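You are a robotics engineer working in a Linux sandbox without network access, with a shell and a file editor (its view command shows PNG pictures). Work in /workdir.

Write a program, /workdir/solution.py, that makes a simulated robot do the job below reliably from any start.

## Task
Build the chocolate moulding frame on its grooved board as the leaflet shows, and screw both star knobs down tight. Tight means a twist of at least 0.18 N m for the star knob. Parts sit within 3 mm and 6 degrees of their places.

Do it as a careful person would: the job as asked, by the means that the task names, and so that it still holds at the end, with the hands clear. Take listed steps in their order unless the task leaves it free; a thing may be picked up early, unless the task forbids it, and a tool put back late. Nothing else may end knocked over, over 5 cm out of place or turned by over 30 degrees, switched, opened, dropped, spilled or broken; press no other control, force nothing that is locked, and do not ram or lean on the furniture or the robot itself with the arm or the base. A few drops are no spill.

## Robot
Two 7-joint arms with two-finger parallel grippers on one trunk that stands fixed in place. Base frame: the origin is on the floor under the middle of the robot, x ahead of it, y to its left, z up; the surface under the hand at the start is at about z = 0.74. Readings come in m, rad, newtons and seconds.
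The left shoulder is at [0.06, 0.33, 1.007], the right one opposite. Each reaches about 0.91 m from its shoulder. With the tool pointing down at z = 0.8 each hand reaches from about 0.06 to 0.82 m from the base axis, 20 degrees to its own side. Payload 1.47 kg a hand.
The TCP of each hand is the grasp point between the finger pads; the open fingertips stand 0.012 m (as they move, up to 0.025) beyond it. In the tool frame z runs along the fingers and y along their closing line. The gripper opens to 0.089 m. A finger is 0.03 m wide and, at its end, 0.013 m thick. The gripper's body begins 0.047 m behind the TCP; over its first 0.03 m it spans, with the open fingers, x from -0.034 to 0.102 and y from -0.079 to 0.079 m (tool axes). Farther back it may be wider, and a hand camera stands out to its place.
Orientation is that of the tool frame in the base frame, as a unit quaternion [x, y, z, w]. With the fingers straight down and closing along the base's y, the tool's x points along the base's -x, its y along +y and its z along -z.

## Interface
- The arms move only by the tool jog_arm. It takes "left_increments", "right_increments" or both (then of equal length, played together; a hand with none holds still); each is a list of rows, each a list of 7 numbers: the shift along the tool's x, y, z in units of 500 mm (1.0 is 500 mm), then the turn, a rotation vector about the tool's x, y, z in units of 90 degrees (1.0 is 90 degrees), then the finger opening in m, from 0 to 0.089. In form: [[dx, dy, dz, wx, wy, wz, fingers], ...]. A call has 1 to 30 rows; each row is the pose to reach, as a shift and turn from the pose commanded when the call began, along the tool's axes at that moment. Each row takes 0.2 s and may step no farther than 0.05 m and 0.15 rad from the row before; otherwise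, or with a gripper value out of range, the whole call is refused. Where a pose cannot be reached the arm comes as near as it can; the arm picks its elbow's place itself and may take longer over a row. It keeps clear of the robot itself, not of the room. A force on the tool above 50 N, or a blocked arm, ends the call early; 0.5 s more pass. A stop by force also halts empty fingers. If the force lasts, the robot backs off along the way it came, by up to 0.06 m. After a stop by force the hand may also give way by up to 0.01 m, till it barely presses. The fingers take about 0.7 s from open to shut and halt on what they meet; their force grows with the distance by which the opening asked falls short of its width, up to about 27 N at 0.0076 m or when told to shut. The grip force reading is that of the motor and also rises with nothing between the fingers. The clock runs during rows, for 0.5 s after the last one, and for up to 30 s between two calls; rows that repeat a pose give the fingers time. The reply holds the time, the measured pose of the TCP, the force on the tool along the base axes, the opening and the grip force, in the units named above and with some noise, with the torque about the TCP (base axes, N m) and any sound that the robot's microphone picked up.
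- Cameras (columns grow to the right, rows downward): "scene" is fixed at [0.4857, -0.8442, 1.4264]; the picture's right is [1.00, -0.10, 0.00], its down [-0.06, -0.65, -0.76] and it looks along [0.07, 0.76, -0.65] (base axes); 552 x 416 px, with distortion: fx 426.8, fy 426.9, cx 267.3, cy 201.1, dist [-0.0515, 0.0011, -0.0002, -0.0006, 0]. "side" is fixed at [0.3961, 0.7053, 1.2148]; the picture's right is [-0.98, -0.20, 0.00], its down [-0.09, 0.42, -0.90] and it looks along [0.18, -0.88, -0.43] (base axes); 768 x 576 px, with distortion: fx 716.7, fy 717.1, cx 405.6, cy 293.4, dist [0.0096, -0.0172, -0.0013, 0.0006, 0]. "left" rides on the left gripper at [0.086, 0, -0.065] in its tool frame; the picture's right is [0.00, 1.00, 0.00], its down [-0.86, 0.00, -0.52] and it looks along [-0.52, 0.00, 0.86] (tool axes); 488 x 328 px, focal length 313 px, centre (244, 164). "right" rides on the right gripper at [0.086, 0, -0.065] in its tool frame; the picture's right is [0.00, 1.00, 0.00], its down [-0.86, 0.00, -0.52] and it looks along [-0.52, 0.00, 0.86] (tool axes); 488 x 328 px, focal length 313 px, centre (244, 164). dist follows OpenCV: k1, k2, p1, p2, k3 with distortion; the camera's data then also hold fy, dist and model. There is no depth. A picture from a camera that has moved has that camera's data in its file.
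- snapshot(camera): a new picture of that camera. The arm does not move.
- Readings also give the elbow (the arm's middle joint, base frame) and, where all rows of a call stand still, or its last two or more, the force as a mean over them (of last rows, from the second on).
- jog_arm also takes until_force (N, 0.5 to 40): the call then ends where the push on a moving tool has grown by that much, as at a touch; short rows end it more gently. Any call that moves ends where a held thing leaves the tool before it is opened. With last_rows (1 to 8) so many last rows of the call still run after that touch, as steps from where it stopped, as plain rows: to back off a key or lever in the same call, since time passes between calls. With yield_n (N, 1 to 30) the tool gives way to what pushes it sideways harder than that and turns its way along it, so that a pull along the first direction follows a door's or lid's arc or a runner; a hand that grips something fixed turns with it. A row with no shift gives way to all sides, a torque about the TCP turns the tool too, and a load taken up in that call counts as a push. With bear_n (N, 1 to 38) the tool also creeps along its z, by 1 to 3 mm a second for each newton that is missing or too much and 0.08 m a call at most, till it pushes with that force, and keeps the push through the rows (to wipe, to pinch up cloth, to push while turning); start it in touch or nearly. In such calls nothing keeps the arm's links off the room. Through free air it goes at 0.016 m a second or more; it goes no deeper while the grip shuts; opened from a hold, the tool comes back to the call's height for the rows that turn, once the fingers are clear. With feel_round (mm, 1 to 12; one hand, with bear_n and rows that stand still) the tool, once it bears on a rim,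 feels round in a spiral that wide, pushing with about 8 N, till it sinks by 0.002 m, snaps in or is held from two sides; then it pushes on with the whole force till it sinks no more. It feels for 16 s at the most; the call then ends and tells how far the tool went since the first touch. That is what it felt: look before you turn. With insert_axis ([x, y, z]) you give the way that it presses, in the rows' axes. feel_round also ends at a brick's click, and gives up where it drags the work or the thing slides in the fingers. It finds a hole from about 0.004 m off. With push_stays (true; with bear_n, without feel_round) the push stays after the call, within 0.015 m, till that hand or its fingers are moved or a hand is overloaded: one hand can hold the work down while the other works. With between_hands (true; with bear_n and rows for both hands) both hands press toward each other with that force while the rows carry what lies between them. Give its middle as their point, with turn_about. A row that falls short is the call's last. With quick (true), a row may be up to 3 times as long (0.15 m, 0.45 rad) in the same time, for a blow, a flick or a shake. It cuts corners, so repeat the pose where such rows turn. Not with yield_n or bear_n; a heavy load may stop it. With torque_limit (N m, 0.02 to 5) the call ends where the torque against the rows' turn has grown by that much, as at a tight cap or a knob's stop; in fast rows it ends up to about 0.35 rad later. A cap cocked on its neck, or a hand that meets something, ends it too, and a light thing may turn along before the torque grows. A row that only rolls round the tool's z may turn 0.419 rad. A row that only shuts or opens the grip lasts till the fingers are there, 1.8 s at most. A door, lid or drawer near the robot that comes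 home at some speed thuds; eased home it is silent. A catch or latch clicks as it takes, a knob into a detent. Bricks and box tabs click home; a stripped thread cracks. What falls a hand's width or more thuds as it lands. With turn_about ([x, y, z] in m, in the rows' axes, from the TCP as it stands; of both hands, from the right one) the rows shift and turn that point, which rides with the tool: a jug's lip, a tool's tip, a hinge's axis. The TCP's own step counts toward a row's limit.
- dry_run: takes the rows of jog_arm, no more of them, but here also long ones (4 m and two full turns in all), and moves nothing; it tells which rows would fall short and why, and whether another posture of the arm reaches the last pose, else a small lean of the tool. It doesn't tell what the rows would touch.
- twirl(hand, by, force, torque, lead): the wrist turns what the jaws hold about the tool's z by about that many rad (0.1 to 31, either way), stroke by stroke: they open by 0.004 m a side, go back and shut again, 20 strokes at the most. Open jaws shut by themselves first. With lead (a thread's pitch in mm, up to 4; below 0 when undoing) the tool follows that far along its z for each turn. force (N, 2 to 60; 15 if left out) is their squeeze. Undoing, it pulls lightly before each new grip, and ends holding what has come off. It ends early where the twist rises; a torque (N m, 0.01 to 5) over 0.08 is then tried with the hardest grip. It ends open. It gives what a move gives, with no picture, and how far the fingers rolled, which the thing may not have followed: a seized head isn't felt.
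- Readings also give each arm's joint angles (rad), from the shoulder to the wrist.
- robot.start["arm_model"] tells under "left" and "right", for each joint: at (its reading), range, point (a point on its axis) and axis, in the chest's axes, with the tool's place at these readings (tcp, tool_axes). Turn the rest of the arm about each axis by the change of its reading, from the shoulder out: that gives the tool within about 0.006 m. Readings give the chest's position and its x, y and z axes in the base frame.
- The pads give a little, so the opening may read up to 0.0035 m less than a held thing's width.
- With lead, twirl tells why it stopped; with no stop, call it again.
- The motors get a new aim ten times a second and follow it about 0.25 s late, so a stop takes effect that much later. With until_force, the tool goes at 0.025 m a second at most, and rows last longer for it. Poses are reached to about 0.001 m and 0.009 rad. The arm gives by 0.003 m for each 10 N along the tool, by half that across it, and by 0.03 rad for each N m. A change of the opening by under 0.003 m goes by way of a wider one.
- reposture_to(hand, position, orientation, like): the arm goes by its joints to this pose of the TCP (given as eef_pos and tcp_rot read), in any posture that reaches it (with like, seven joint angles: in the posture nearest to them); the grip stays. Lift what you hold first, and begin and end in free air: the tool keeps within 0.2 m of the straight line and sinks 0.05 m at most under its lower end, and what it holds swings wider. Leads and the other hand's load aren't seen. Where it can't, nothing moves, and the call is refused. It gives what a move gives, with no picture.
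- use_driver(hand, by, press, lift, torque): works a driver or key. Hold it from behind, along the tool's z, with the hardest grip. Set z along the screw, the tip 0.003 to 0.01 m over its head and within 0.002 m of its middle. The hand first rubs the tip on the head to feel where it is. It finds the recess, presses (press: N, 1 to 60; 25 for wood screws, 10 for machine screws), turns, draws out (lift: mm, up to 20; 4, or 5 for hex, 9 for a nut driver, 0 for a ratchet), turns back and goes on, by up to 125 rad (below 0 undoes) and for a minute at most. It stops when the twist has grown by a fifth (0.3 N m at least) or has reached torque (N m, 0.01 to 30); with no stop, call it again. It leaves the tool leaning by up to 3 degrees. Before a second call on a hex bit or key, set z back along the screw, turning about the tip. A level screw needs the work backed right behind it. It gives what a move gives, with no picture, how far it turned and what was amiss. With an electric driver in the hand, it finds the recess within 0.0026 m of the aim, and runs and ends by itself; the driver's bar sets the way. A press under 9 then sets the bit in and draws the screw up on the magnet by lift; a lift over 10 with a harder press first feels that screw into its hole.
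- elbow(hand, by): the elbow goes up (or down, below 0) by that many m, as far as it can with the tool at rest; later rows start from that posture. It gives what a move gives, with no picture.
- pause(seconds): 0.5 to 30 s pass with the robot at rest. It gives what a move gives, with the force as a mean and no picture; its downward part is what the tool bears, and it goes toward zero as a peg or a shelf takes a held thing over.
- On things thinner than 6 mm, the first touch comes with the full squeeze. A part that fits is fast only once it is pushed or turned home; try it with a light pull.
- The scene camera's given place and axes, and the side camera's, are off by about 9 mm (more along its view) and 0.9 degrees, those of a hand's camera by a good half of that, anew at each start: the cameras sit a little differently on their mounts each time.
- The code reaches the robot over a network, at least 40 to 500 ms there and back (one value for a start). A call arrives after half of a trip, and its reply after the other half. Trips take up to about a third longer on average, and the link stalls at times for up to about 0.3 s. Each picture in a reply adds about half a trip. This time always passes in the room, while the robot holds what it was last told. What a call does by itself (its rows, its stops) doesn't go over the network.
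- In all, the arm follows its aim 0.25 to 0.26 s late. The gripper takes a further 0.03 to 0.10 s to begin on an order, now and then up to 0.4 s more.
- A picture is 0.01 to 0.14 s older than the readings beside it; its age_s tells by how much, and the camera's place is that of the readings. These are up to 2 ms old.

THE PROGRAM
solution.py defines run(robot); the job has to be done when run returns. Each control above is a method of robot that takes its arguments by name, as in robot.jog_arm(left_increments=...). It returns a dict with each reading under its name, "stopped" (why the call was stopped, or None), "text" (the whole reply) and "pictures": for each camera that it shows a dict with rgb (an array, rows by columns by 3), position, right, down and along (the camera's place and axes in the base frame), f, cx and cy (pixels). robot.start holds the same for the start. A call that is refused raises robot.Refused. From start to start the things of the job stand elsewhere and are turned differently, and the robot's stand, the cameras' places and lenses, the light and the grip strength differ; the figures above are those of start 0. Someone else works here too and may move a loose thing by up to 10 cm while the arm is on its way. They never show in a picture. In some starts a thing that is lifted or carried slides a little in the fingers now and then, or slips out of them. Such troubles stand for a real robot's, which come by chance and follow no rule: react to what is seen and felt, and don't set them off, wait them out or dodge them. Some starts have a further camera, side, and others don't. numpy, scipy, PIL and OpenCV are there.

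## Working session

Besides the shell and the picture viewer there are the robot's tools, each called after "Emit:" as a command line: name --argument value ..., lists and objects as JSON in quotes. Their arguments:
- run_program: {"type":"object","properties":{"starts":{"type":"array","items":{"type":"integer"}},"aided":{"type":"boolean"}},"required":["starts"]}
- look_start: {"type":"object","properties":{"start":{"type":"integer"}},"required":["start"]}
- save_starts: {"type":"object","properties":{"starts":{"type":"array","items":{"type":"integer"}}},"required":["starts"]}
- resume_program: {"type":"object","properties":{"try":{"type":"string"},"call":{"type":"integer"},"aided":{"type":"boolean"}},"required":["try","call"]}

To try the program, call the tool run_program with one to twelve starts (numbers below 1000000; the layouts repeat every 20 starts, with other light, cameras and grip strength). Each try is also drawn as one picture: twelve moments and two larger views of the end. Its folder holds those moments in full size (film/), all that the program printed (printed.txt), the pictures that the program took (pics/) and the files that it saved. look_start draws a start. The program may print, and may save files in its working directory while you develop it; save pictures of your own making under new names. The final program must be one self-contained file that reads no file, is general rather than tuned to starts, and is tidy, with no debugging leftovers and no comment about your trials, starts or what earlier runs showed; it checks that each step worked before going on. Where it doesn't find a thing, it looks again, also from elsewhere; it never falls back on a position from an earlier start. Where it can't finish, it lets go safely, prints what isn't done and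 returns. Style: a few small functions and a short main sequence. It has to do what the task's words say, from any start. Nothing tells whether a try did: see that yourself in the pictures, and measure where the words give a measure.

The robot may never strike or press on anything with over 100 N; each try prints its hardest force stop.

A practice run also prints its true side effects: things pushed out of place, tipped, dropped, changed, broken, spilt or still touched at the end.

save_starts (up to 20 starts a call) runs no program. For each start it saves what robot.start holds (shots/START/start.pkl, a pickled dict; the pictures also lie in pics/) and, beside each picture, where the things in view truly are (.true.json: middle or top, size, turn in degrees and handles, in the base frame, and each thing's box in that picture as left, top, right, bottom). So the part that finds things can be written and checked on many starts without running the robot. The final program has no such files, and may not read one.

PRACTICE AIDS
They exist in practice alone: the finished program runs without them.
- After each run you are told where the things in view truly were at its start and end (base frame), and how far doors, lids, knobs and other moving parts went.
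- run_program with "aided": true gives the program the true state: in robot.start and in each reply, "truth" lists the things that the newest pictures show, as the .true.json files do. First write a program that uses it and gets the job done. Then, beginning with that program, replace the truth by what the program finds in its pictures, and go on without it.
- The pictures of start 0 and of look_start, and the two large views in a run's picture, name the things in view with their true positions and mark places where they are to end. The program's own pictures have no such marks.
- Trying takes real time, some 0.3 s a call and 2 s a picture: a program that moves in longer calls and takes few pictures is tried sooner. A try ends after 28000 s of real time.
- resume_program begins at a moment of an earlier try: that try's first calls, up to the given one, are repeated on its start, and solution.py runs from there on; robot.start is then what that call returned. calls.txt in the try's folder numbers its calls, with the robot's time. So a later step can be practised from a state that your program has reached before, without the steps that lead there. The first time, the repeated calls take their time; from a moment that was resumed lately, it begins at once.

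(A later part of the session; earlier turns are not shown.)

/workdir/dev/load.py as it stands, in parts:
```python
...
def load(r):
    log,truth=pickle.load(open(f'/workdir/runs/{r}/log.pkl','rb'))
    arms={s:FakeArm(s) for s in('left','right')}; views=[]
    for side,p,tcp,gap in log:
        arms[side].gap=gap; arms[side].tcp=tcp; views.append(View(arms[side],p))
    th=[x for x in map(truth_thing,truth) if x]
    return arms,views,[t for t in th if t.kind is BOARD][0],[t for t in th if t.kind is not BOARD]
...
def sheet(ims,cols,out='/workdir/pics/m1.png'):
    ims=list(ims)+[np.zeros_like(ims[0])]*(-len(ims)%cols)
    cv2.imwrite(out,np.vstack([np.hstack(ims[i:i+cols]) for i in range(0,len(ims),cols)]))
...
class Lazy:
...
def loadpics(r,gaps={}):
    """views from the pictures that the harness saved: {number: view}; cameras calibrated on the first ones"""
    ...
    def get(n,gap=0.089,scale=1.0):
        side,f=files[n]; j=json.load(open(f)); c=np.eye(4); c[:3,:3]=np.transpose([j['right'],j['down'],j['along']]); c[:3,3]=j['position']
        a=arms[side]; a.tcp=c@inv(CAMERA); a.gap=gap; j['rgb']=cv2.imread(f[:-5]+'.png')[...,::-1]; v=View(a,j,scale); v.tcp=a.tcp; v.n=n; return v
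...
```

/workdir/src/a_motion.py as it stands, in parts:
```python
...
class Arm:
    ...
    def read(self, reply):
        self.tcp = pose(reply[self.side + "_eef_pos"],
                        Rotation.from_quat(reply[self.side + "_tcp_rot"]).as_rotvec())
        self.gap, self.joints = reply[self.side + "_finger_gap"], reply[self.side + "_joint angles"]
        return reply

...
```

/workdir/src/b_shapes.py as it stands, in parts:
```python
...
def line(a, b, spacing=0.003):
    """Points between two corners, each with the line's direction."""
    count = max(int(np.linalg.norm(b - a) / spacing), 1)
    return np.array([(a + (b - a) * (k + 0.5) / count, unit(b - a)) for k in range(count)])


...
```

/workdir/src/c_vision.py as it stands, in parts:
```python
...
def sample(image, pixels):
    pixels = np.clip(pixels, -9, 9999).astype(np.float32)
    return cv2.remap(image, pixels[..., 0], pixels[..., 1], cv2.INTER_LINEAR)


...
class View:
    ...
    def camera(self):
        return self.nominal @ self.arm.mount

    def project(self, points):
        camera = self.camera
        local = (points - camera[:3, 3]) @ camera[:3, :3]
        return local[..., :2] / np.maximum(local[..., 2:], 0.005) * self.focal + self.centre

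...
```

Emit:
run_program --starts '[132,133,134,135,136,137,138,139,120,121,122,123]' --aided false

```text
start 132: the program ran to its end; ended at 1555 s after 719 calls; force stops 0; side effects: none; picture: runs/024_start132/film.png
truly, at the start (base frame, m): grooved board middle [0.537, -0.08, 0.778], turned -91.0 degrees; end slat middle [0.542, 0.238, 0.762], turned 4.0 degrees; cross slat middle [0.694, 0.213, 0.755], turned -72.0 degrees; cross slat middle [0.539, 0.278, 0.762], turned 4.0 degrees; cross slat middle [0.545, 0.198, 0.762], turned 4.0 degrees; end slat middle [0.547, 0.158, 0.762], turned 4.0 degrees; side rail middle [0.677, -0.102, 0.76], turned -91.0 degrees; dividing rail middle [0.719, -0.103, 0.76], turned -91.0 degrees; side rail middle [0.819, -0.124, 0.753], turned 83.0 degrees; clamp bar middle [0.544, -0.33, 0.75], turned -88.0 degrees; clamp bar middle [0.747, -0.358, 0.75], turned -100.0 degrees; star knob middle [0.525, -0.282, 0.752], turned -172.0 degrees; star knob middle [0.452, -0.278, 0.752], turned 172.0 degrees; cross slat holder middle [0.545, 0.198, 0.748], turned -86.0 degrees; grinding disc middle [0.497, -0.525, 0.754], turned -90.0 degrees; long rail holder middle [0.719, -0.103, 0.748], turned -1.0 degrees
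truly, at the end (base frame, m): grooved board middle [0.532, -0.083, 0.778], turned -92.0 degrees; end slat middle [0.537, 0.025, 0.779], turned -2.0 degrees; cross slat middle [0.53, -0.137, 0.779], turned -2.0 degrees; cross slat middle [0.533, -0.083, 0.779], turned -2.0 degrees; cross slat middle [0.535, -0.029, 0.779], turned -2.0 degrees; end slat middle [0.528, -0.191, 0.779], turned -2.0 degrees; side rail middle [0.464, -0.081, 0.781], turned -92.0 degrees; dividing rail middle [0.532, -0.083, 0.781], turned -92.0 degrees; side rail middle [0.6, -0.085, 0.781], turned 88.0 degrees; clamp bar middle [0.538, 0.049, 0.796], turned -92.0 degrees; clamp bar middle [0.528, -0.213, 0.796], turned -92.0 degrees; star knob middle [0.537, 0.048, 0.818], turned 141.0 degrees; star knob middle [0.527, -0.214, 0.818], turned 138.0 degrees; grinding disc middle [0.497, -0.525, 0.754], turned -90.0 degrees; splash hood middle [0.644, -0.525, 0.768], turned -90.0 degrees; bridge bar middle [0.527, -0.62, 0.749], turned -90.0 degrees
no cross slat is in sight; looking again
the side rail slipped out of the fingers; looking again
the right hand met something on its way; looking again
no fingertip gets to the side rail; looking again
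the side rail slipped out of the fingers; looking again
the side rail has been moved; looking again
The frame is built and both star knobs are tight.

start 133: the program ran to its end; ended at 1211 s after 426 calls; force stops 0; side effects: none; picture: runs/024_start133/film.png
truly, at the start (base frame, m): grooved board middle [0.494, -0.072, 0.778], turned -88.0 degrees; end slat middle [0.49, 0.255, 0.762], turned -1.0 degrees; cross slat middle [0.487, 0.136, 0.762], turned -1.0 degrees; cross slat middle [0.646, 0.193, 0.755], turned 81.0 degrees; cross slat middle [0.766, 0.142, 0.755], turned 92.0 degrees; end slat middle [0.488, 0.176, 0.762], turned -1.0 degrees; side rail middle [0.665, -0.104, 0.76], turned -97.0 degrees; dividing rail middle [0.707, -0.11, 0.76], turned -97.0 degrees; side rail middle [0.748, -0.115, 0.76], turned -97.0 degrees; clamp bar middle [0.576, -0.339, 0.75], turned -4.0 degrees; clamp bar middle [0.453, -0.339, 0.75], turned -93.0 degrees; star knob middle [0.66, -0.292, 0.752], turned 169.0 degrees; star knob middle [0.754, -0.302, 0.752], turned -5.0 degrees; grinding disc middle [0.447, -0.525, 0.754], turned -90.0 degrees; cross slat holder middle [0.489, 0.216, 0.748], turned -91.0 degrees; splash hood middle [0.597, -0.525, 0.768], turned -90.0 degrees
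truly, at the end (base frame, m): grooved board middle [0.49, -0.075, 0.778], turned -87.0 degrees; end slat middle [0.484, 0.033, 0.779], turned 3.0 degrees; cross slat middle [0.492, -0.129, 0.779], turned 3.0 degrees; cross slat middle [0.489, -0.075, 0.779], turned 3.0 degrees; cross slat middle [0.486, -0.021, 0.779], turned 3.0 degrees; end slat middle [0.495, -0.183, 0.779], turned 3.0 degrees; side rail middle [0.421, -0.078, 0.781], turned -87.0 degrees; dividing rail middle [0.489, -0.075, 0.781], turned -87.0 degrees; side rail middle [0.557, -0.072, 0.781], turned -87.0 degrees; clamp bar middle [0.496, -0.206, 0.796], turned -87.0 degrees; clamp bar middle [0.483, 0.057, 0.796], turned -87.0 degrees; star knob middle [0.483, 0.056, 0.818], turned 140.0 degrees; star knob middle [0.496, -0.206, 0.818], turned -44.0 degrees; splash hood middle [0.597, -0.525, 0.768], turned -90.0 degrees; grinding disc middle [0.447, -0.525, 0.754], turned -90.0 degrees; bridge bar middle [0.477, -0.62, 0.749], turned -90.0 degrees
The frame is built and both star knobs are tight.

start 134: the program ran to its end; ended at 1469 s after 518 calls; force stops 0; side effects: none; picture: runs/024_start134/film.png
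truly, at the start (base frame, m): grooved board middle [0.486, -0.027, 0.778], turned -95.0 degrees; end slat middle [0.501, 0.303, 0.762], turned 18.0 degrees; cross slat middle [0.715, 0.231, 0.755], turned -92.0 degrees; cross slat middle [0.488, 0.341, 0.762], turned 18.0 degrees; cross slat middle [0.663, 0.199, 0.755], turned 105.0 degrees; end slat middle [0.526, 0.226, 0.762], turned 18.0 degrees; side rail middle [0.632, -0.058, 0.76], turned -89.0 degrees; dividing rail middle [0.674, -0.057, 0.76], turned -89.0 degrees; side rail middle [0.716, -0.056, 0.76], turned -89.0 degrees; clamp bar middle [0.401, -0.326, 0.75], turned -29.0 degrees; clamp bar middle [0.628, -0.269, 0.75], turned -96.0 degrees; star knob middle [0.595, -0.407, 0.752], turned -79.0 degrees; star knob middle [0.527, -0.338, 0.752], turned -134.0 degrees; splash hood middle [0.597, -0.475, 0.768], turned -90.0 degrees; cross slat holder middle [0.513, 0.264, 0.748], turned -72.0 degrees; grinding disc middle [0.447, -0.475, 0.754], turned -90.0 degrees
truly, at the end (base frame, m): grooved board middle [0.484, -0.028, 0.778], turned -96.0 degrees; end slat middle [0.495, 0.079, 0.779], turned -6.0 degrees; cross slat middle [0.484, -0.028, 0.779], turned -5.0 degrees; cross slat middle [0.489, 0.026, 0.779], turned -5.0 degrees; cross slat middle [0.479, -0.082, 0.779], turned 175.0 degrees; end slat middle [0.473, -0.136, 0.779], turned -6.0 degrees; side rail middle [0.417, -0.021, 0.781], turned -96.0 degrees; dividing rail middle [0.484, -0.029, 0.781], turned -96.0 degrees; side rail middle [0.551, -0.034, 0.781], turned -96.0 degrees; clamp bar middle [0.472, -0.159, 0.796], turned 84.0 degrees; clamp bar middle [0.497, 0.103, 0.796], turned -95.0 degrees; star knob middle [0.471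, -0.158, 0.818], turned -100.0 degrees; star knob middle [0.497, 0.102, 0.818], turned -177.0 degrees; splash hood middle [0.597, -0.475, 0.768], turned -90.0 degrees; grinding disc middle [0.447, -0.475, 0.754], turned -90.0 degrees; bridge bar middle [0.477, -0.57, 0.749], turned -90.0 degrees
the clamp bar slipped out of the fingers; looking again
the right hand met something on its way; looking again
The frame is built and both star knobs are tight.

start 135: the program ran to its end; ended at 1057 s after 432 calls; force stops 0; side effects: none; picture: runs/024_start135/film.png
truly, at the start (base frame, m): grooved board middle [0.47, -0.02, 0.778], turned -92.0 degrees; end slat middle [0.49, 0.316, 0.762], turned 5.0 degrees; cross slat middle [0.688, 0.144, 0.755], turned 11.0 degrees; cross slat middle [0.674, 0.273, 0.755], turned -91.0 degrees; cross slat middle [0.493, 0.276, 0.762], turned 5.0 degrees; end slat middle [0.497, 0.236, 0.762], turned 5.0 degrees; side rail middle [0.629, -0.093, 0.76], turned 99.0 degrees; dividing rail middle [0.674, -0.035, 0.76], turned -90.0 degrees; side rail middle [0.716, -0.035, 0.76], turned -90.0 degrees; clamp bar middle [0.471, -0.222, 0.75], turned -92.0 degrees; clamp bar middle [0.674, -0.277, 0.75], turned -95.0 degrees; star knob middle [0.765, -0.209, 0.752], turned -101.0 degrees; star knob middle [0.485, -0.333, 0.752], turned -122.0 degrees; splash hood middle [0.597, -0.475, 0.768], turned -90.0 degrees; grinding disc middle [0.447, -0.475, 0.754], turned -90.0 degrees; long rail holder middle [0.674, -0.035, 0.748], turned 0.0 degrees
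truly, at the end (base frame, m): grooved board middle [0.468, -0.021, 0.778], turned -93.0 degrees; end slat middle [0.472, 0.087, 0.779], turned -2.0 degrees; cross slat middle [0.465, -0.075, 0.779], turned -2.0 degrees; cross slat middle [0.47, 0.033, 0.779], turned -2.0 degrees; cross slat middle [0.468, -0.021, 0.779], turned -2.0 degrees; end slat middle [0.463, -0.128, 0.779], turned -2.0 degrees; side rail middle [0.4, -0.018, 0.781], turned 87.0 degrees; dividing rail middle [0.468, -0.02, 0.781], turned -93.0 degrees; side rail middle [0.535, -0.024, 0.781], turned -92.0 degrees; clamp bar middle [0.474, 0.111, 0.796], turned -92.0 degrees; clamp bar middle [0.462, -0.152, 0.796], turned -92.0 degrees; star knob middle [0.474, 0.11, 0.818], turned -135.0 degrees; star knob middle [0.461, -0.152, 0.818], turned -124.0 degrees; splash hood middle [0.597, -0.475, 0.768], turned -90.0 degrees; grinding disc middle [0.447, -0.475, 0.754], turned -90.0 degrees; bridge bar middle [0.477, -0.57, 0.749], turned -90.0 degrees
The frame is built and both star knobs are tight.

start 136: the program ran to its end; ended at 1263 s after 481 calls; force stops 0; side effects: none; picture: runs/024_start136/film.png
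truly, at the start (base frame, m): grooved board middle [0.461, -0.119, 0.778], turned -90.0 degrees; end slat middle [0.486, 0.203, 0.762], turned 7.0 degrees; cross slat middle [0.639, 0.112, 0.755], turned 75.0 degrees; cross slat middle [0.482, 0.243, 0.762], turned 7.0 degrees; cross slat middle [0.491, 0.164, 0.762], turned 7.0 degrees; end slat middle [0.496, 0.124, 0.762], turned 7.0 degrees; side rail middle [0.767, -0.131, 0.753], turned -84.0 degrees; dividing rail middle [0.661, -0.133, 0.76], turned -86.0 degrees; side rail middle [0.703, -0.13, 0.76], turned -86.0 degrees; clamp bar middle [0.561, -0.339, 0.75], turned -109.0 degrees; clamp bar middle [0.648, -0.433, 0.75], turned 78.0 degrees; star knob middle [0.732, -0.338, 0.752], turned -126.0 degrees; star knob middle [0.406, -0.422, 0.752], turned 66.0 degrees; cross slat holder middle [0.491, 0.164, 0.748], turned -83.0 degrees
truly, at the end (base frame, m): grooved board middle [0.457, -0.12, 0.778], turned -89.0 degrees; end slat middle [0.455, -0.011, 0.779], turned 1.0 degrees; cross slat middle [0.459, -0.173, 0.779], turned 1.0 degrees; cross slat middle [0.456, -0.065, 0.779], turned 1.0 degrees; cross slat middle [0.457, -0.119, 0.779], turned 1.0 degrees; end slat middle [0.46, -0.227, 0.779], turned 1.0 degrees; side rail middle [0.525, -0.117, 0.781], turned -89.0 degrees; dividing rail middle [0.457, -0.12, 0.781], turned -89.0 degrees; side rail middle [0.39, -0.12, 0.781], turned -89.0 degrees; clamp bar middle [0.455, 0.012, 0.796], turned -89.0 degrees; clamp bar middle [0.461, -0.251, 0.796], turned 91.0 degrees; star knob middle [0.46, -0.251, 0.818], turned -166.0 degrees; star knob middle [0.455, 0.011, 0.818], turned 16.0 degrees; splash hood middle [0.597, -0.575, 0.768],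 turned -90.0 degrees; grinding disc middle [0.447, -0.575, 0.754], turned -90.0 degrees; bridge bar middle [0.477, -0.67, 0.749], turned -90.0 degrees
the clamp bar has been moved; looking again
The frame is built and both star knobs are tight.

start 137: the program ran to its end; ended at 1167 s after 419 calls; force stops 0; side effects: none; picture: runs/024_start137/film.png
truly, at the start (base frame, m): grooved board middle [0.564, -0.168, 0.778], turned -90.0 degrees; end slat middle [0.657, 0.166, 0.762], turned -5.0 degrees; cross slat middle [0.646, 0.046, 0.762], turned -5.0 degrees; cross slat middle [0.66, 0.206, 0.762], turned -5.0 degrees; cross slat middle [0.653, 0.126, 0.762], turned -5.0 degrees; end slat middle [0.65, 0.086, 0.762], turned -5.0 degrees; side rail middle [0.748, -0.158, 0.76], turned -89.0 degrees; dividing rail middle [0.79, -0.157, 0.76], turned -89.0 degrees; side rail middle [0.832, -0.156, 0.76], turned -89.0 degrees; clamp bar middle [0.612, -0.433, 0.75], turned 98.0 degrees; clamp bar middle [0.799, -0.516, 0.75], turned 95.0 degrees; star knob middle [0.708, -0.345, 0.752], turned 60.0 degrees; star knob middle [0.553, -0.541, 0.752], turned -167.0 degrees; grinding disc middle [0.547, -0.625, 0.754], turned -90.0 degrees; cross slat holder middle [0.653, 0.126, 0.748], turned -95.0 degrees
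truly, at the end (base frame, m): grooved board middle [0.556, -0.171, 0.778], turned -89.0 degrees; end slat middle [0.554, -0.063, 0.779], turned 1.0 degrees; cross slat middle [0.557, -0.225, 0.779], turned 1.0 degrees; cross slat middle [0.555, -0.117, 0.779], turned 1.0 degrees; cross slat middle [0.556, -0.171, 0.779], turned 1.0 degrees; end slat middle [0.558, -0.279, 0.779], turned 1.0 degrees; side rail middle [0.488, -0.173, 0.781], turned -89.0 degrees; dividing rail middle [0.556, -0.171, 0.781], turned -89.0 degrees; side rail middle [0.624, -0.169, 0.781], turned -89.0 degrees; clamp bar middle [0.553, -0.039, 0.796], turned 91.0 degrees; clamp bar middle [0.56, -0.302, 0.796], turned 92.0 degrees; star knob middle [0.553, -0.04, 0.818], turned 24.0 degrees; star knob middle [0.559, -0.302, 0.818], turned -159.0 degrees; grinding disc middle [0.547, -0.625, 0.754], turned -90.0 degrees; splash hood middle [0.697, -0.625, 0.768], turned -90.0 degrees; bridge bar middle [0.577, -0.72, 0.749], turned -90.0 degrees
The frame is built and both star knobs are tight.

start 138: the program ran to its end; ended at 1237 s after 475 calls; force stops 0; side effects: none; picture: runs/024_start138/film.png
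truly, at the start (base frame, m): grooved board middle [0.485, -0.128, 0.778], turned -85.0 degrees; end slat middle [0.495, 0.217, 0.762], turned -5.0 degrees; cross slat middle [0.486, 0.097, 0.762], turned -5.0 degrees; cross slat middle [0.499, 0.257, 0.762], turned -5.0 degrees; cross slat middle [0.644, 0.15, 0.755], turned 113.0 degrees; end slat middle [0.489, 0.137, 0.762], turned -5.0 degrees; side rail middle [0.641, -0.106, 0.76], turned -82.0 degrees; dividing rail middle [0.683, -0.1, 0.76], turned -82.0 degrees; side rail middle [0.724, -0.094, 0.76], turned -82.0 degrees; clamp bar middle [0.493, -0.331, 0.75], turned -85.0 degrees; clamp bar middle [0.595, -0.454, 0.75], turned 163.0 degrees; star knob middle [0.677, -0.433, 0.752], turned -36.0 degrees; star knob middle [0.469, -0.43, 0.752], turned -5.0 degrees; cross slat holder middle [0.492, 0.177, 0.748], turned -95.0 degrees; long rail holder middle [0.683, -0.1, 0.748], turned 8.0 degrees; grinding disc middle [0.447, -0.575, 0.754], turned -90.0 degrees
truly, at the end (base frame, m): grooved board middle [0.476, -0.131, 0.778], turned -87.0 degrees; end slat middle [0.47, -0.023, 0.779], turned 3.0 degrees; cross slat middle [0.479, -0.185, 0.779], turned 3.0 degrees; cross slat middle [0.473, -0.077, 0.779], turned 3.0 degrees; cross slat middle [0.476, -0.131, 0.779], turned -177.0 degrees; end slat middle [0.482, -0.239, 0.779], turned 3.0 degrees; side rail middle [0.408, -0.134, 0.781], turned -87.0 degrees; dividing rail middle [0.476, -0.131, 0.781], turned -87.0 degrees; side rail middle [0.544, -0.128, 0.781], turned -87.0 degrees; clamp bar middle [0.47, 0.0, 0.796], turned -87.0 degrees; clamp bar middle [0.484, -0.262, 0.796], turned 93.0 degrees; star knob middle [0.483, -0.262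, 0.818], turned -98.0 degrees; star knob middle [0.469, -0.001, 0.818], turned -41.0 degrees; splash hood middle [0.597, -0.575, 0.768], turned -90.0 degrees; grinding disc middle [0.447, -0.575, 0.754], turned -90.0 degrees; bridge bar middle [0.477, -0.67, 0.749], turned -90.0 degrees
the clamp bar has been moved; looking again
The frame is built and both star knobs are tight.

start 139: the program ran to its end; ended at 1057 s after 436 calls; force stops 0; side effects: none; picture: runs/024_start139/film.png
truly, at the start (base frame, m): grooved board middle [0.539, -0.192, 0.778], turned -89.0 degrees; end slat middle [0.523, 0.139, 0.762], turned -5.0 degrees; cross slat middle [0.513, 0.02, 0.762], turned -5.0 degrees; cross slat middle [0.741, 0.074, 0.755], turned -72.0 degrees; cross slat middle [0.52, 0.1, 0.762], turned -5.0 degrees; end slat middle [0.516, 0.06, 0.762], turned -5.0 degrees; side rail middle [0.682, -0.185, 0.76], turned -90.0 degrees; dividing rail middle [0.8, -0.017, 0.753], turned -90.0 degrees; side rail middle [0.766, -0.185, 0.76], turned -90.0 degrees; clamp bar middle [0.573, -0.41, 0.75], turned -92.0 degrees; clamp bar middle [0.586, -0.466, 0.75], turned -93.0 degrees; star knob middle [0.546, -0.528, 0.752], turned -16.0 degrees; star knob middle [0.752, -0.436, 0.752], turned -95.0 degrees; grinding disc middle [0.497, -0.625, 0.754], turned -90.0 degrees; cross slat holder middle [0.52, 0.1, 0.748], turned -95.0 degrees; splash hood middle [0.647, -0.625, 0.768], turned -90.0 degrees
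truly, at the end (base frame, m): grooved board middle [0.536, -0.193, 0.778], turned -89.0 degrees; end slat middle [0.535, -0.085, 0.779], turned 1.0 degrees; cross slat middle [0.537, -0.247, 0.779], turned 1.0 degrees; cross slat middle [0.535, -0.139, 0.779], turned -179.0 degrees; cross slat middle [0.536, -0.193, 0.779], turned 1.0 degrees; end slat middle [0.537, -0.301, 0.779], turned 1.0 degrees; side rail middle [0.468, -0.193, 0.781], turned -89.0 degrees; dividing rail middle [0.536, -0.193, 0.781], turned -89.0 degrees; side rail middle [0.604, -0.192, 0.781], turned -89.0 degrees; clamp bar middle [0.536, -0.063, 0.796], turned -89.0 degrees; clamp bar middle [0.538, -0.325, 0.796], turned -90.0 degrees; star knob middle [0.538, -0.324, 0.818], turned -44.0 degrees; star knob middle [0.535, -0.062, 0.818], turned -164.0 degrees; grinding disc middle [0.497, -0.625, 0.754], turned -90.0 degrees; splash hood middle [0.647, -0.625, 0.768], turned -90.0 degrees; bridge bar middle [0.527, -0.72, 0.749], turned -90.0 degrees
The frame is built and both star knobs are tight.

start 120: the program ran to its end; ended at 1314 s after 546 calls; force stops 0; side effects: none; picture: runs/024_start120/film.png
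truly, at the start (base frame, m): grooved board middle [0.543, -0.149, 0.778], turned -93.0 degrees; end slat middle [0.534, 0.203, 0.762], turned -6.0 degrees; cross slat middle [0.725, 0.149, 0.755], turned -85.0 degrees; cross slat middle [0.539, 0.243, 0.762], turned -6.0 degrees; cross slat middle [0.53, 0.163, 0.762], turned -6.0 degrees; end slat middle [0.525, 0.124, 0.762], turned -6.0 degrees; side rail middle [0.717, -0.161, 0.76], turned -96.0 degrees; dividing rail middle [0.759, -0.165, 0.76], turned -96.0 degrees; side rail middle [0.8, -0.169, 0.76], turned -96.0 degrees; clamp bar middle [0.516, -0.341, 0.75], turned -89.0 degrees; clamp bar middle [0.518, -0.392, 0.75], turned -92.0 degrees; star knob middle [0.637, -0.372, 0.752], turned -86.0 degrees; star knob middle [0.517, -0.466, 0.752], turned 148.0 degrees; grinding disc middle [0.497, -0.575, 0.754], turned -90.0 degrees; cross slat holder middle [0.53, 0.163, 0.748], turned -96.0 degrees; splash hood middle [0.647, -0.575, 0.768], turned -90.0 degrees
truly, at the end (base frame, m): grooved board middle [0.537, -0.152, 0.778], turned -93.0 degrees; end slat middle [0.542, -0.045, 0.779], turned -3.0 degrees; cross slat middle [0.537, -0.153, 0.779], turned -3.0 degrees; cross slat middle [0.54, -0.099, 0.779], turned -3.0 degrees; cross slat middle [0.535, -0.206, 0.779], turned -3.0 degrees; end slat middle [0.532, -0.26, 0.779], turned -3.0 degrees; side rail middle [0.469, -0.15, 0.781], turned -92.0 degrees; dividing rail middle [0.537, -0.153, 0.781], turned -93.0 degrees; side rail middle [0.605, -0.156, 0.781], turned -93.0 degrees; clamp bar middle [0.543, -0.021, 0.796], turned -92.0 degrees; clamp bar middle [0.532, -0.283, 0.796], turned -93.0 degrees; star knob middle [0.543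, -0.021, 0.818], turned -66.0 degrees; star knob middle [0.531, -0.283, 0.818], turned 177.0 degrees; grinding disc middle [0.497, -0.575, 0.754], turned -90.0 degrees; splash hood middle [0.647, -0.575, 0.768], turned -90.0 degrees; bridge bar middle [0.527, -0.67, 0.749], turned -90.0 degrees
the end slat is not home in its place; looking again
the fingers didn't get hold of the star knob; looking again
The frame is built and both star knobs are tight.

start 121: the program ran to its end; ended at 1288 s after 558 calls; force stops 0; side effects: none; picture: runs/024_start121/film.png
truly, at the start (base frame, m): grooved board middle [0.544, -0.17, 0.778], turned -89.0 degrees; end slat middle [0.574, 0.225, 0.755], turned 180.0 degrees; cross slat middle [0.553, 0.023, 0.762], turned -2.0 degrees; cross slat middle [0.557, 0.183, 0.762], turned -2.0 degrees; cross slat middle [0.555, 0.103, 0.762], turned -2.0 degrees; end slat middle [0.68, 0.105, 0.755], turned 91.0 degrees; side rail middle [0.682, -0.185, 0.76], turned -90.0 degrees; dividing rail middle [0.724, -0.185, 0.76], turned -90.0 degrees; side rail middle [0.803, -0.217, 0.747], turned 89.0 degrees; clamp bar middle [0.504, -0.518, 0.75], turned -81.0 degrees; clamp bar middle [0.57, -0.424, 0.75], turned -88.0 degrees; star knob middle [0.762, -0.412, 0.752], turned -15.0 degrees; star knob middle [0.436, -0.414, 0.752], turned -71.0 degrees; cross slat holder middle [0.555, 0.103, 0.748], turned -92.0 degrees; grinding disc middle [0.497, -0.625, 0.754], turned -90.0 degrees; splash hood middle [0.647, -0.625, 0.768], turned -90.0 degrees
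truly, at the end (base frame, m): grooved board middle [0.539, -0.171, 0.778], turned -89.0 degrees; end slat middle [0.536, -0.064, 0.779], turned -179.0 degrees; cross slat middle [0.54, -0.225, 0.779], turned 1.0 degrees; cross slat middle [0.537, -0.118, 0.779], turned 1.0 degrees; cross slat middle [0.539, -0.172, 0.779], turned 1.0 degrees; end slat middle [0.541, -0.279, 0.779], turned -179.0 degrees; side rail middle [0.471, -0.173, 0.781], turned -89.0 degrees; dividing rail middle [0.539, -0.172, 0.781], turned -89.0 degrees; side rail middle [0.606, -0.171, 0.781], turned 91.0 degrees; clamp bar middle [0.542, -0.303, 0.796], turned -89.0 degrees; clamp bar middle [0.536, -0.04, 0.796], turned -88.0 degrees; star knob middle [0.542, -0.302, 0.818], turned -47.0 degrees; star knob middle [0.536, -0.04, 0.818], turned -108.0 degrees; grinding disc middle [0.497, -0.625, 0.754], turned -90.0 degrees; splash hood middle [0.647, -0.625, 0.768], turned -90.0 degrees; bridge bar middle [0.527, -0.72, 0.749], turned -90.0 degrees
the cross slat slipped out of the fingers; looking again
the fingers didn't get hold of the clamp bar; looking again
The frame is built and both star knobs are tight.

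start 122: the program ran to its end; ended at 1274 s after 452 calls; force stops 0; side effects: none; picture: runs/024_start122/film.png
truly, at the start (base frame, m): grooved board middle [0.474, -0.123, 0.778], turned -96.0 degrees; end slat middle [0.704, 0.158, 0.755], turned 62.0 degrees; cross slat middle [0.472, 0.09, 0.762], turned -12.0 degrees; cross slat middle [0.505, 0.247, 0.762], turned -12.0 degrees; cross slat middle [0.489, 0.168, 0.762], turned -12.0 degrees; end slat middle [0.48, 0.129, 0.762], turned -12.0 degrees; side rail middle [0.645, -0.131, 0.76], turned -92.0 degrees; dividing rail middle [0.687, -0.133, 0.76], turned -92.0 degrees; side rail middle [0.729, -0.134, 0.76], turned -92.0 degrees; clamp bar middle [0.466, -0.32, 0.75], turned -91.0 degrees; clamp bar middle [0.464, -0.448, 0.75], turned -59.0 degrees; star knob middle [0.673, -0.337, 0.752], turned -62.0 degrees; star knob middle [0.631, -0.398, 0.752], turned 92.0 degrees; cross slat holder middle [0.489, 0.168, 0.748], turned -102.0 degrees; grinding disc middle [0.447, -0.575, 0.754], turned -90.0 degrees; long rail holder middle [0.687, -0.133, 0.748], turned -2.0 degrees
truly, at the end (base frame, m): grooved board middle [0.471, -0.124, 0.778], turned -95.0 degrees; end slat middle [0.48, -0.017, 0.779], turned -5.0 degrees; cross slat middle [0.466, -0.178, 0.779], turned -5.0 degrees; cross slat middle [0.475, -0.071, 0.779], turned -5.0 degrees; cross slat middle [0.47, -0.124, 0.779], turned -5.0 degrees; end slat middle [0.461, -0.232, 0.779], turned -5.0 degrees; side rail middle [0.403, -0.118, 0.781], turned -95.0 degrees; dividing rail middle [0.47, -0.124, 0.781], turned -95.0 degrees; side rail middle [0.538, -0.129, 0.781], turned -95.0 degrees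; clamp bar middle [0.482, 0.006, 0.796], turned -95.0 degrees; clamp bar middle [0.459, -0.255, 0.796], turned -95.0 degrees; star knob middle [0.482, 0.006, 0.818], turned -107.0 degrees; star knob middle [0.459, -0.255, 0.818], turned 81.0 degrees; splash hood middle [0.597, -0.575, 0.768], turned -90.0 degrees; grinding disc middle [0.447, -0.575, 0.754], turned -90.0 degrees; bridge bar middle [0.477, -0.67, 0.749], turned -90.0 degrees
The frame is built and both star knobs are tight.

start 123: the program ran to its end; ended at 1233 s after 493 calls; force stops 0; side effects: none; picture: runs/024_start123/film.png
truly, at the start (base frame, m): grooved board middle [0.497, -0.054, 0.778], turned -91.0 degrees; end slat middle [0.501, 0.275, 0.762], turned 5.0 degrees; cross slat middle [0.513, 0.156, 0.762], turned 5.0 degrees; cross slat middle [0.498, 0.315, 0.762], turned 5.0 degrees; cross slat middle [0.711, 0.25, 0.755], turned -78.0 degrees; end slat middle [0.509, 0.196, 0.762], turned 5.0 degrees; side rail middle [0.648, -0.028, 0.76], turned -85.0 degrees; dividing rail middle [0.714, -0.211, 0.755], turned 90.0 degrees; side rail middle [0.732, -0.02, 0.76], turned -85.0 degrees; clamp bar middle [0.469, -0.242, 0.75], turned -90.0 degrees; clamp bar middle [0.511, -0.296, 0.75], turned -91.0 degrees; star knob middle [0.458, -0.351, 0.752], turned 50.0 degrees; star knob middle [0.632, -0.368, 0.752], turned -21.0 degrees; cross slat holder middle [0.505, 0.236, 0.748], turned -85.0 degrees; long rail holder middle [0.69, -0.024, 0.748], turned 5.0 degrees; grinding disc middle [0.447, -0.475, 0.754], turned -90.0 degrees
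truly, at the end (base frame, m): grooved board middle [0.494, -0.056, 0.778], turned -90.0 degrees; end slat middle [0.493, 0.052, 0.779], turned 0.0 degrees; cross slat middle [0.494, -0.11, 0.779], turned 0.0 degrees; cross slat middle [0.494, -0.002, 0.779], turned 0.0 degrees; cross slat middle [0.494, -0.056, 0.779], turned 0.0 degrees; end slat middle [0.494, -0.164, 0.779], turned 0.0 degrees; side rail middle [0.426, -0.055, 0.781], turned -90.0 degrees; dividing rail middle [0.494, -0.056, 0.781], turned 90.0 degrees; side rail middle [0.562, -0.056, 0.781], turned -90.0 degrees; clamp bar middle [0.494, 0.076, 0.796], turned -90.0 degrees; clamp bar middle [0.494, -0.186, 0.796], turned -90.0 degrees; star knob middle [0.494, 0.075, 0.818], turned 22.0 degrees; star knob middle [0.493, -0.187, 0.818], turned -33.0 degrees; splash hood middle [0.597, -0.475, 0.768], turned -90.0 degrees; grinding disc middle [0.447, -0.475, 0.754], turned -90.0 degrees; bridge bar middle [0.477, -0.57, 0.749], turned -90.0 degrees
no cross slat is in sight; looking again
The frame is built and both star knobs are tight.
```

```bash
cd /workdir; ls runs/024_start132 runs/024_start132/pics | head -30; grep -h "twirl" runs/024_start133/calls.txt | cut -c1-250; head -5 runs/024_start133/calls.txt | cut -c1-250; cat runs/024_start132/printed.txt
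```

```text
runs/024_start132:
calls.txt
film
film.png
pics
printed.txt
solution.py

runs/024_start132/pics:
000_left.json
000_left.png
000_right.json
000_right.png
000_scene.json
000_scene.png
000_side.json
000_side.png
005_left.json
005_left.png
007_left.json
007_left.png
010_left.json
010_left.png
012_left.json
012_left.png
014_left.json
014_left.png
017_left.json
017_left.png
021_right.json
373 851.8 s twirl
374 914.0 s twirl
375 938.2 s twirl
417 1108.5 s twirl
418 1170.8 s twirl
419 1196.1 s twirl
1 2.6 s reposture_to
2 5.7 s reposture_to
3 8.9 s jog_arm
4 9.3 s snapshot
5 11.7 s jog_arm
no cross slat is in sight; looking again
the side rail slipped out of the fingers; looking again
the right hand met something on its way; looking again
no fingertip gets to the side rail; looking again
the side rail slipped out of the fingers; looking again
the side rail has been moved; looking again
The frame is built and both star knobs are tight.
```

View /workdir/runs/024_start132/film.png

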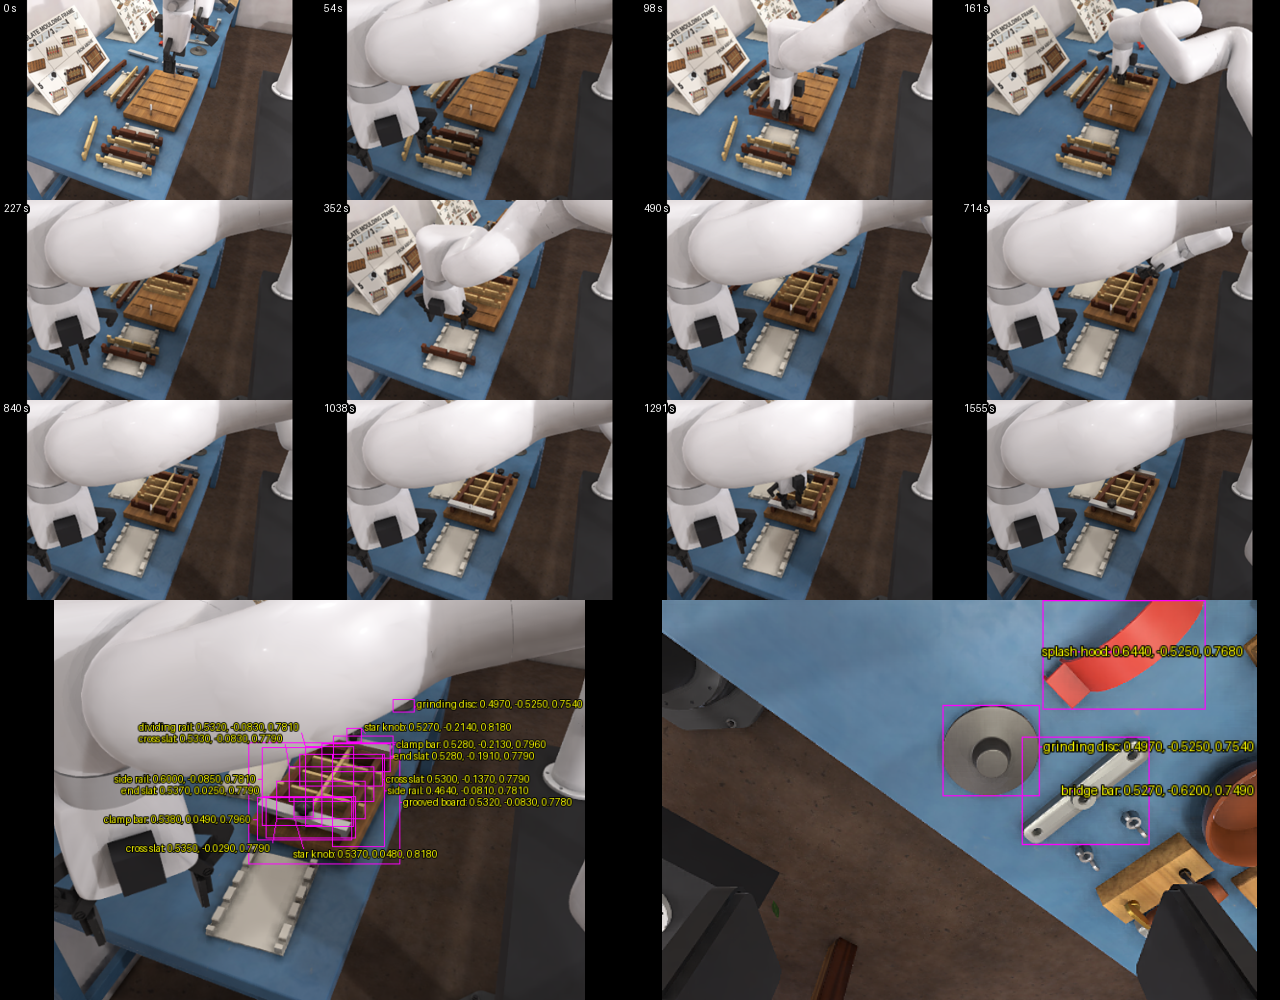

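```bash
cd /workdir; export OMP_NUM_THREADS=1 OPENBLAS_NUM_THREADS=1; ls runs/024_start132/film; python3 - <<'E'
import json,glob
for f in glob.glob('shots/12/pics/*.true.json'):
    for t in json.load(open(f))['things']:
        if t['name'] in('splash hood',): print(f,t['centre'],t.get('yaw'))
E
cat > dev/ends024.py <<'E'
import numpy as np
# true end poses as reported by run 024: board; 5 slats; 3 rails; 2 bars; 2 knobs  (x, y in mm, turn in degrees)
D={132:"532 -83 -92;537 25 -2;530 -137 -2;533 -83 -2;535 -29 -2;528 -191 -2;464 -81 -92;532 -83 -92;600 -85 88;538 49 -92;528 -213 -92;537 48 0;527 -214 0",
133:"490 -75 -87;484 33 3;492 -129 3;489 -75 3;486 -21 3;495 -183 3;421 -78 -87;489 -75 -87;557 -72 -87;496 -206 -87;483 57 -87;483 56 0;496 -206 0",
134:"484 -28 -96;495 79 -6;484 -28 -5;489 26 -5;479 -82 175;473 -136 -6;417 -21 -96;484 -29 -96;551 -34 -96;472 -159 84;497 103 -95;471 -158 0;497 102 0",
135:"468 -21 -93;472 87 -2;465 -75 -2;470 33 -2;468 -21 -2;463 -128 -2;400 -18 87;468 -20 -93;535 -24 -92;474 111 -92;462 -152 -92;474 110 0;461 -152 0",
136:"457 -120 -89;455 -11 1;459 -173 1;456 -65 1;457 -119 1;460 -227 1;525 -117 -89;457 -120 -89;390 -120 -89;455 12 -89;461 -251 91;460 -251 0;455 11 0",
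137:"556 -171 -89;554 -63 1;557 -225 1;555 -117 1;556 -171 1;558 -279 1;488 -173 -89;556 -171 -89;624 -169 -89;553 -39 91;560 -302 92;553 -40 0;559 -302 0",
138:"476 -131 -87;470 -23 3;479 -185 3;473 -77 3;476 -131 -177;482 -239 3;408 -134 -87;476 -131 -87;544 -128 -87;470 0 -87;484 -262 93;483 -262 0;469 -1 0",
139:"536 -193 -89;535 -85 1;537 -247 1;535 -139 -179;536 -193 1;537 -301 1;468 -193 -89;536 -193 -89;604 -192 -89;536 -63 -89;538 -325 -90;538 -324 0;535 -62 0",
120:"537 -152 -93;542 -45 -3;537 -153 -3;540 -99 -3;535 -206 -3;532 -260 -3;469 -150 -92;537 -153 -93;605 -156 -93;543 -21 -92;532 -283 -93;543 -21 0;531 -283 0",
121:"539 -171 -89;536 -64 -179;540 -225 1;537 -118 1;539 -172 1;541 -279 -179;471 -173 -89;539 -172 -89;606 -171 91;542 -303 -89;536 -40 -88;542 -302 0;536 -40 0",
122:"471 -124 -95;480 -17 -5;466 -178 -5;475 -71 -5;470 -124 -5;461 -232 -5;403 -118 -95;470 -124 -95;538 -129 -95;482 6 -95;459 -255 -95;482 6 0;459 -255 0",
123:"494 -56 -90;493 52 0;494 -110 0;494 -2 0;494 -56 0;494 -164 0;426 -55 -90;494 -56 90;562 -56 -90;494 76 -90;494 -186 -90;494 75 0;493 -187 0"}
S=[[(108,0),(-108,0)],*[[(54,0),(0,0),(-54,0)]]*3,[(108,0),(-108,0)],[(0,68),(0,-68)],[(0,0)],[(0,68),(0,-68)],*[[(131.5,0),(-131.5,0)]]*4]
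for s,t in D.items():
    r=np.array([list(map(float,x.split())) for x in t.split(';')]); a=np.radians(r[0,2]); R=np.array([[np.cos(a),-np.sin(a)],[np.sin(a),np.cos(a)]])
    p=(r[1:,:2]-r[0,:2])@R; e=[min(np.hypot(*(q-c)) for c in cs) for q,cs in zip(p,S)]
    y=abs((r[1:11,2]-r[0,2]-np.array([90]*5+[0]*5)+90)%180-90)
    print(s,'worst offset %.1f mm, worst turn %.0f deg'%(max(e),y.max()))
E
python3 dev/ends024.py; for d in runs/024_*; do echo $d $(grep -c twirl $d/calls.txt) twirls; done | tr '\n' ';'; sed -n 30,60p dev/load.py
```

```text
00_0s.png
01_54s.png
02_98s.png
03_161s.png
04_227s.png
05_352s.png
06_490s.png
07_714s.png
08_840s.png
09_1038s.png
10_1291s.png
11_1555s.png
shots/12/pics/000_side.true.json [0.647, -0.525, 0.768] -90.0
shots/12/pics/000_scene.true.json [0.647, -0.525, 0.768] -90.0
shots/12/pics/000_right.true.json [0.647, -0.525, 0.768] -90.0
shots/12/pics/000_left.true.json [0.647, -0.525, 0.768] -90.0
132 worst offset 1.5 mm, worst turn 0 deg
133 worst offset 1.2 mm, worst turn 0 deg
134 worst offset 1.8 mm, worst turn 1 deg
135 worst offset 1.7 mm, worst turn 1 deg
136 worst offset 1.8 mm, worst turn 0 deg
137 worst offset 1.8 mm, worst turn 1 deg
138 worst offset 1.3 mm, worst turn 0 deg
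139 worst offset 2.7 mm, worst turn 1 deg
120 worst offset 1.9 mm, worst turn 1 deg
121 worst offset 1.5 mm, worst turn 1 deg
122 worst offset 1.2 mm, worst turn 0 deg
123 worst offset 1.5 mm, worst turn 0 deg
runs/024_start120 6 twirls;runs/024_start121 6 twirls;runs/024_start122 6 twirls;runs/024_start123 6 twirls;runs/024_start132 6 twirls;runs/024_start133 6 twirls;runs/024_start134 6 twirls;runs/024_start135 6 twirls;runs/024_start136 6 twirls;runs/024_start137 6 twirls;runs/024_start138 6 twirls;runs/024_start139 6 twirls;    return im
def sheet(ims,cols,out='/workdir/pics/m1.png'):
    ims=list(ims)+[np.zeros_like(ims[0])]*(-len(ims)%cols)
    cv2.imwrite(out,np.vstack([np.hstack(ims[i:i+cols]) for i in range(0,len(ims),cols)]))
def diff(t,u):
    d=inv(u.frame)@t.frame
    if d[0,0]<0 and t.kind is not KNOB: d=d@pose(turn=UP*np.pi)
    return np.r_[d[:3,3]*1000,np.degrees(turn_of(d))]
class Lazy:
    def __init__(s,L,arms): s.L,s.arms,s.c=L,arms,{}
    def __len__(s): return len(s.L)
    def __iter__(s): return (s[i] for i in range(len(s)))
    def __getitem__(s,i):
        if isinstance(i,slice): return [s[k] for k in range(len(s))[i]]
        i%=len(s)
        if i not in s.c:
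            e=s.L[i]; a=s.arms[e['side']]; a.gap=e['gap']; a.tcp=e['tcp']; p=dict(e['pic'],rgb=cv2.imdecode(e['rgb'],1))
            v=View(a,p,e['scale']); v.e=e; v.pic=p; v.truth=[x for x in map(truth_thing,e['truth']) if x]; s.c[i]=v
            if len(s.c)>30: s.c.pop(next(iter(s.c)))
        return s.c[i]
def loadlog(r):
    L=pickle.load(open((glob.glob(f'/workdir/runs/{r}/log.pkl')+glob.glob(f'/workdir/runs/{r}*/log.pkl'))[0],'rb'))
    arms={s:FakeArm(s) for s in('left','right')}; V=Lazy(L,arms)
    for e in L: arms[e['side']].mount=e['mount']
    V[:min(12,len(L))]
    return arms,V
def aimed(v,kind=None):
    c=v.camera
    return min([t for t in v.truth if t.kind is not BOARD and kind in (None,t.kind)],key=lambda t:np.linalg.norm(np.cross(t.frame[:3,3]-c[:3,3],c[:3,2])))
def knobdata():
    for o in pickle.load(open('/workdir/dev/knobs.pkl','rb')):
```

```bash
cd /workdir; export OMP_NUM_THREADS=1 OPENBLAS_NUM_THREADS=1; sed -n 60,100p dev/load.py; cat runs/024_start132/pics/021_right.json | head -c 900; echo; python3 - <<'E'
import json,glob,cv2,numpy as np
for f in sorted(glob.glob('runs/024_start132/pics/*_right.png')):
    j=json.load(open(f[:-3]+'json')); im=cv2.imread(f).astype(int)
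    m=(im[...,2]>1.7*im[...,1])&(im[...,2]>150)&(im[...,2]>1.7*im[...,0])
    n,l,st,c=cv2.connectedComponentsWithStats(m.astype(np.uint8))
    if n>1:
        k=1+st[1:,4].argmax(); x,y,w,h,a=st[k]
        if a>600 and x>0 and y>0 and x+w<488 and y+h<328:
            d=np.array(j['along'])+np.array(j['right'])*(c[k][0]-244)/313+np.array(j['down'])*(c[k][1]-164)/313
            p=np.array(j['position']); q=p+d*(0.78-p[2])/d[2]
            print(f[-13:],np.round(p*1000),a,np.round(q*1000,1))
E
```

```text
    for o in pickle.load(open('/workdir/dev/knobs.pkl','rb')):
        a=FakeArm(o['L'][0]['side']); a.mount=o['mount']; a.tints=[o['tint']]*9
        o['views']=Lazy(o['L'],{a.side:a})[:]; o['b']=Thing(BOARD,o['board']); yield o
def loadpics(r,gaps={}):
    """views from the pictures that the harness saved: {number: view}; cameras calibrated on the first ones"""
    import json,os
    arms={s:FakeArm(s) for s in('left','right')}; files={}
    for f in sorted(glob.glob(f'/workdir/runs/{r}/pics/*.json')):
        n,side=os.path.basename(f)[:-5].split('_')[:2]
        if side in arms and int(n)>0 and not f.endswith('true.json'): files[int(n)]=(side,f)
    def get(n,gap=0.089,scale=1.0):
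        side,f=files[n]; j=json.load(open(f)); c=np.eye(4); c[:3,:3]=np.transpose([j['right'],j['down'],j['along']]); c[:3,3]=j['position']
        a=arms[side]; a.tcp=c@inv(CAMERA); a.gap=gap; j['rgb']=cv2.imread(f[:-5]+'.png')[...,::-1]; v=View(a,j,scale); v.tcp=a.tcp; v.n=n; return v
    ns=sorted(files); over=[get(n) for n in ns[:12]]; cal=[get(n) for n in ns[12:20]]
    boards=[Thing(BOARD,f) for f in list(candidates(BOARD,'wood',over,[BOARD_TOP],table_top(over)))[:3]]
    board=max(boards,key=lambda b:align(b,over,FLAT,(16,10,6,4,2)))
    align(board,cal,FLAT,(24,16,10,6,4,3,2,2),list(arms.values()))
    return get,ns,board,arms
{"position": [0.419, -0.3813, 1.1603], "right": [0.0004, -1.0, -0.0067], "down": [-1.0, -0.0003, -0.0033], "along": [0.0033, 0.0067, -1.0], "f": 312.8, "cx": 244.0, "cy": 164.0, "age_s": 0.034}
023_right.png [ 582. -379. 1160.] 2698 [ 662.2 -533.3  780. ]
025_right.png [ 739. -383. 1163.] 2643 [ 642.4 -533.5  780. ]
181_right.png [ 609. -351. 1163.] 3029 [ 651.8 -533.2  780. ]
184_right.png [ 768. -353. 1160.] 1773 [ 648.5 -531.2  780. ]
369_right.png [ 574. -390. 1163.] 3119 [ 652.7 -531.1  780. ]
371_right.png [ 732. -389. 1161.] 2619 [ 641.2 -533.5  780. ]
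416_right.png [ 610. -352. 1160.] 3147 [ 652.6 -533.5  780. ]
419_right.png [ 771. -351. 1161.] 1633 [ 649.9 -530.2  780. ]
475_right.png [ 564. -398. 1162.] 3163 [ 651.8 -530.1  780. ]
477_right.png [ 723. -396. 1160.] 2625 [ 641.2 -532.8  780. ]
522_right.png [ 572. -500. 1000.] 6591 [ 636.4 -530.1  780. ]
524_right.png [ 613. -322.  992.] 4830 [ 649.  -530.6  780. ]
547_right.png [ 562. -397. 1162.] 3157 [ 652.2 -530.2  780. ]
549_right.png [ 728. -394. 1160.] 2667 [ 642.  -533.2  780. ]
565_right.png [ 646. -542. 1000.] 9189 [ 636.4 -525.6  780. ]
568_right.png [ 683. -366.  992.] 4690 [ 640. -531.  780.]
571_right.png [ 793. -495.  908.] 736 [ 721.8 -534.9  780. ]
```

```bash
cd /workdir; export OMP_NUM_THREADS=1 OPENBLAS_NUM_THREADS=1; cat > /tmp/t.py <<'E'
exec(open('dev/load.py').read())
get,ns,board,arms=loadpics('024_start132')
ims=[]
for n in ns:
    v=get(n)
    if v.arm.side!='right': continue
    c=v.project(np.array([0.647,-0.525,0.76]))
    if 40<c[0]<448 and 30<c[1]<298 and (np.array([0.647,-0.525,0.76])-v.camera[:3,3])@v.camera[:3,2]>0:
        g=np.stack(np.meshgrid(np.arange(0.54,0.76,0.001),np.arange(-0.60,-0.44,0.001),[0.745]),-1)[:,:,0]
        im=np.ascontiguousarray(sample(v.rgb,v.project(g))[...,::-1].astype(np.uint8))
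        for x in (40,110,180): cv2.line(im,(x,0),(x,160),(0,255,0),1)
        cv2.putText(im,str(n),(2,14),0,0.5,(255,255,255),1); ims.append(im)
print(len(ims),ns[-30:]); sheet(ims,6)
E
python3 /tmp/t.py
```

```text
17 [621, 626, 629, 632, 636, 645, 647, 657, 659, 663, 666, 670, 679, 681, 689, 691, 694, 698, 703, 711, 713, 733, 738, 743, 747, 752, 760, 762, 778, 780]
```

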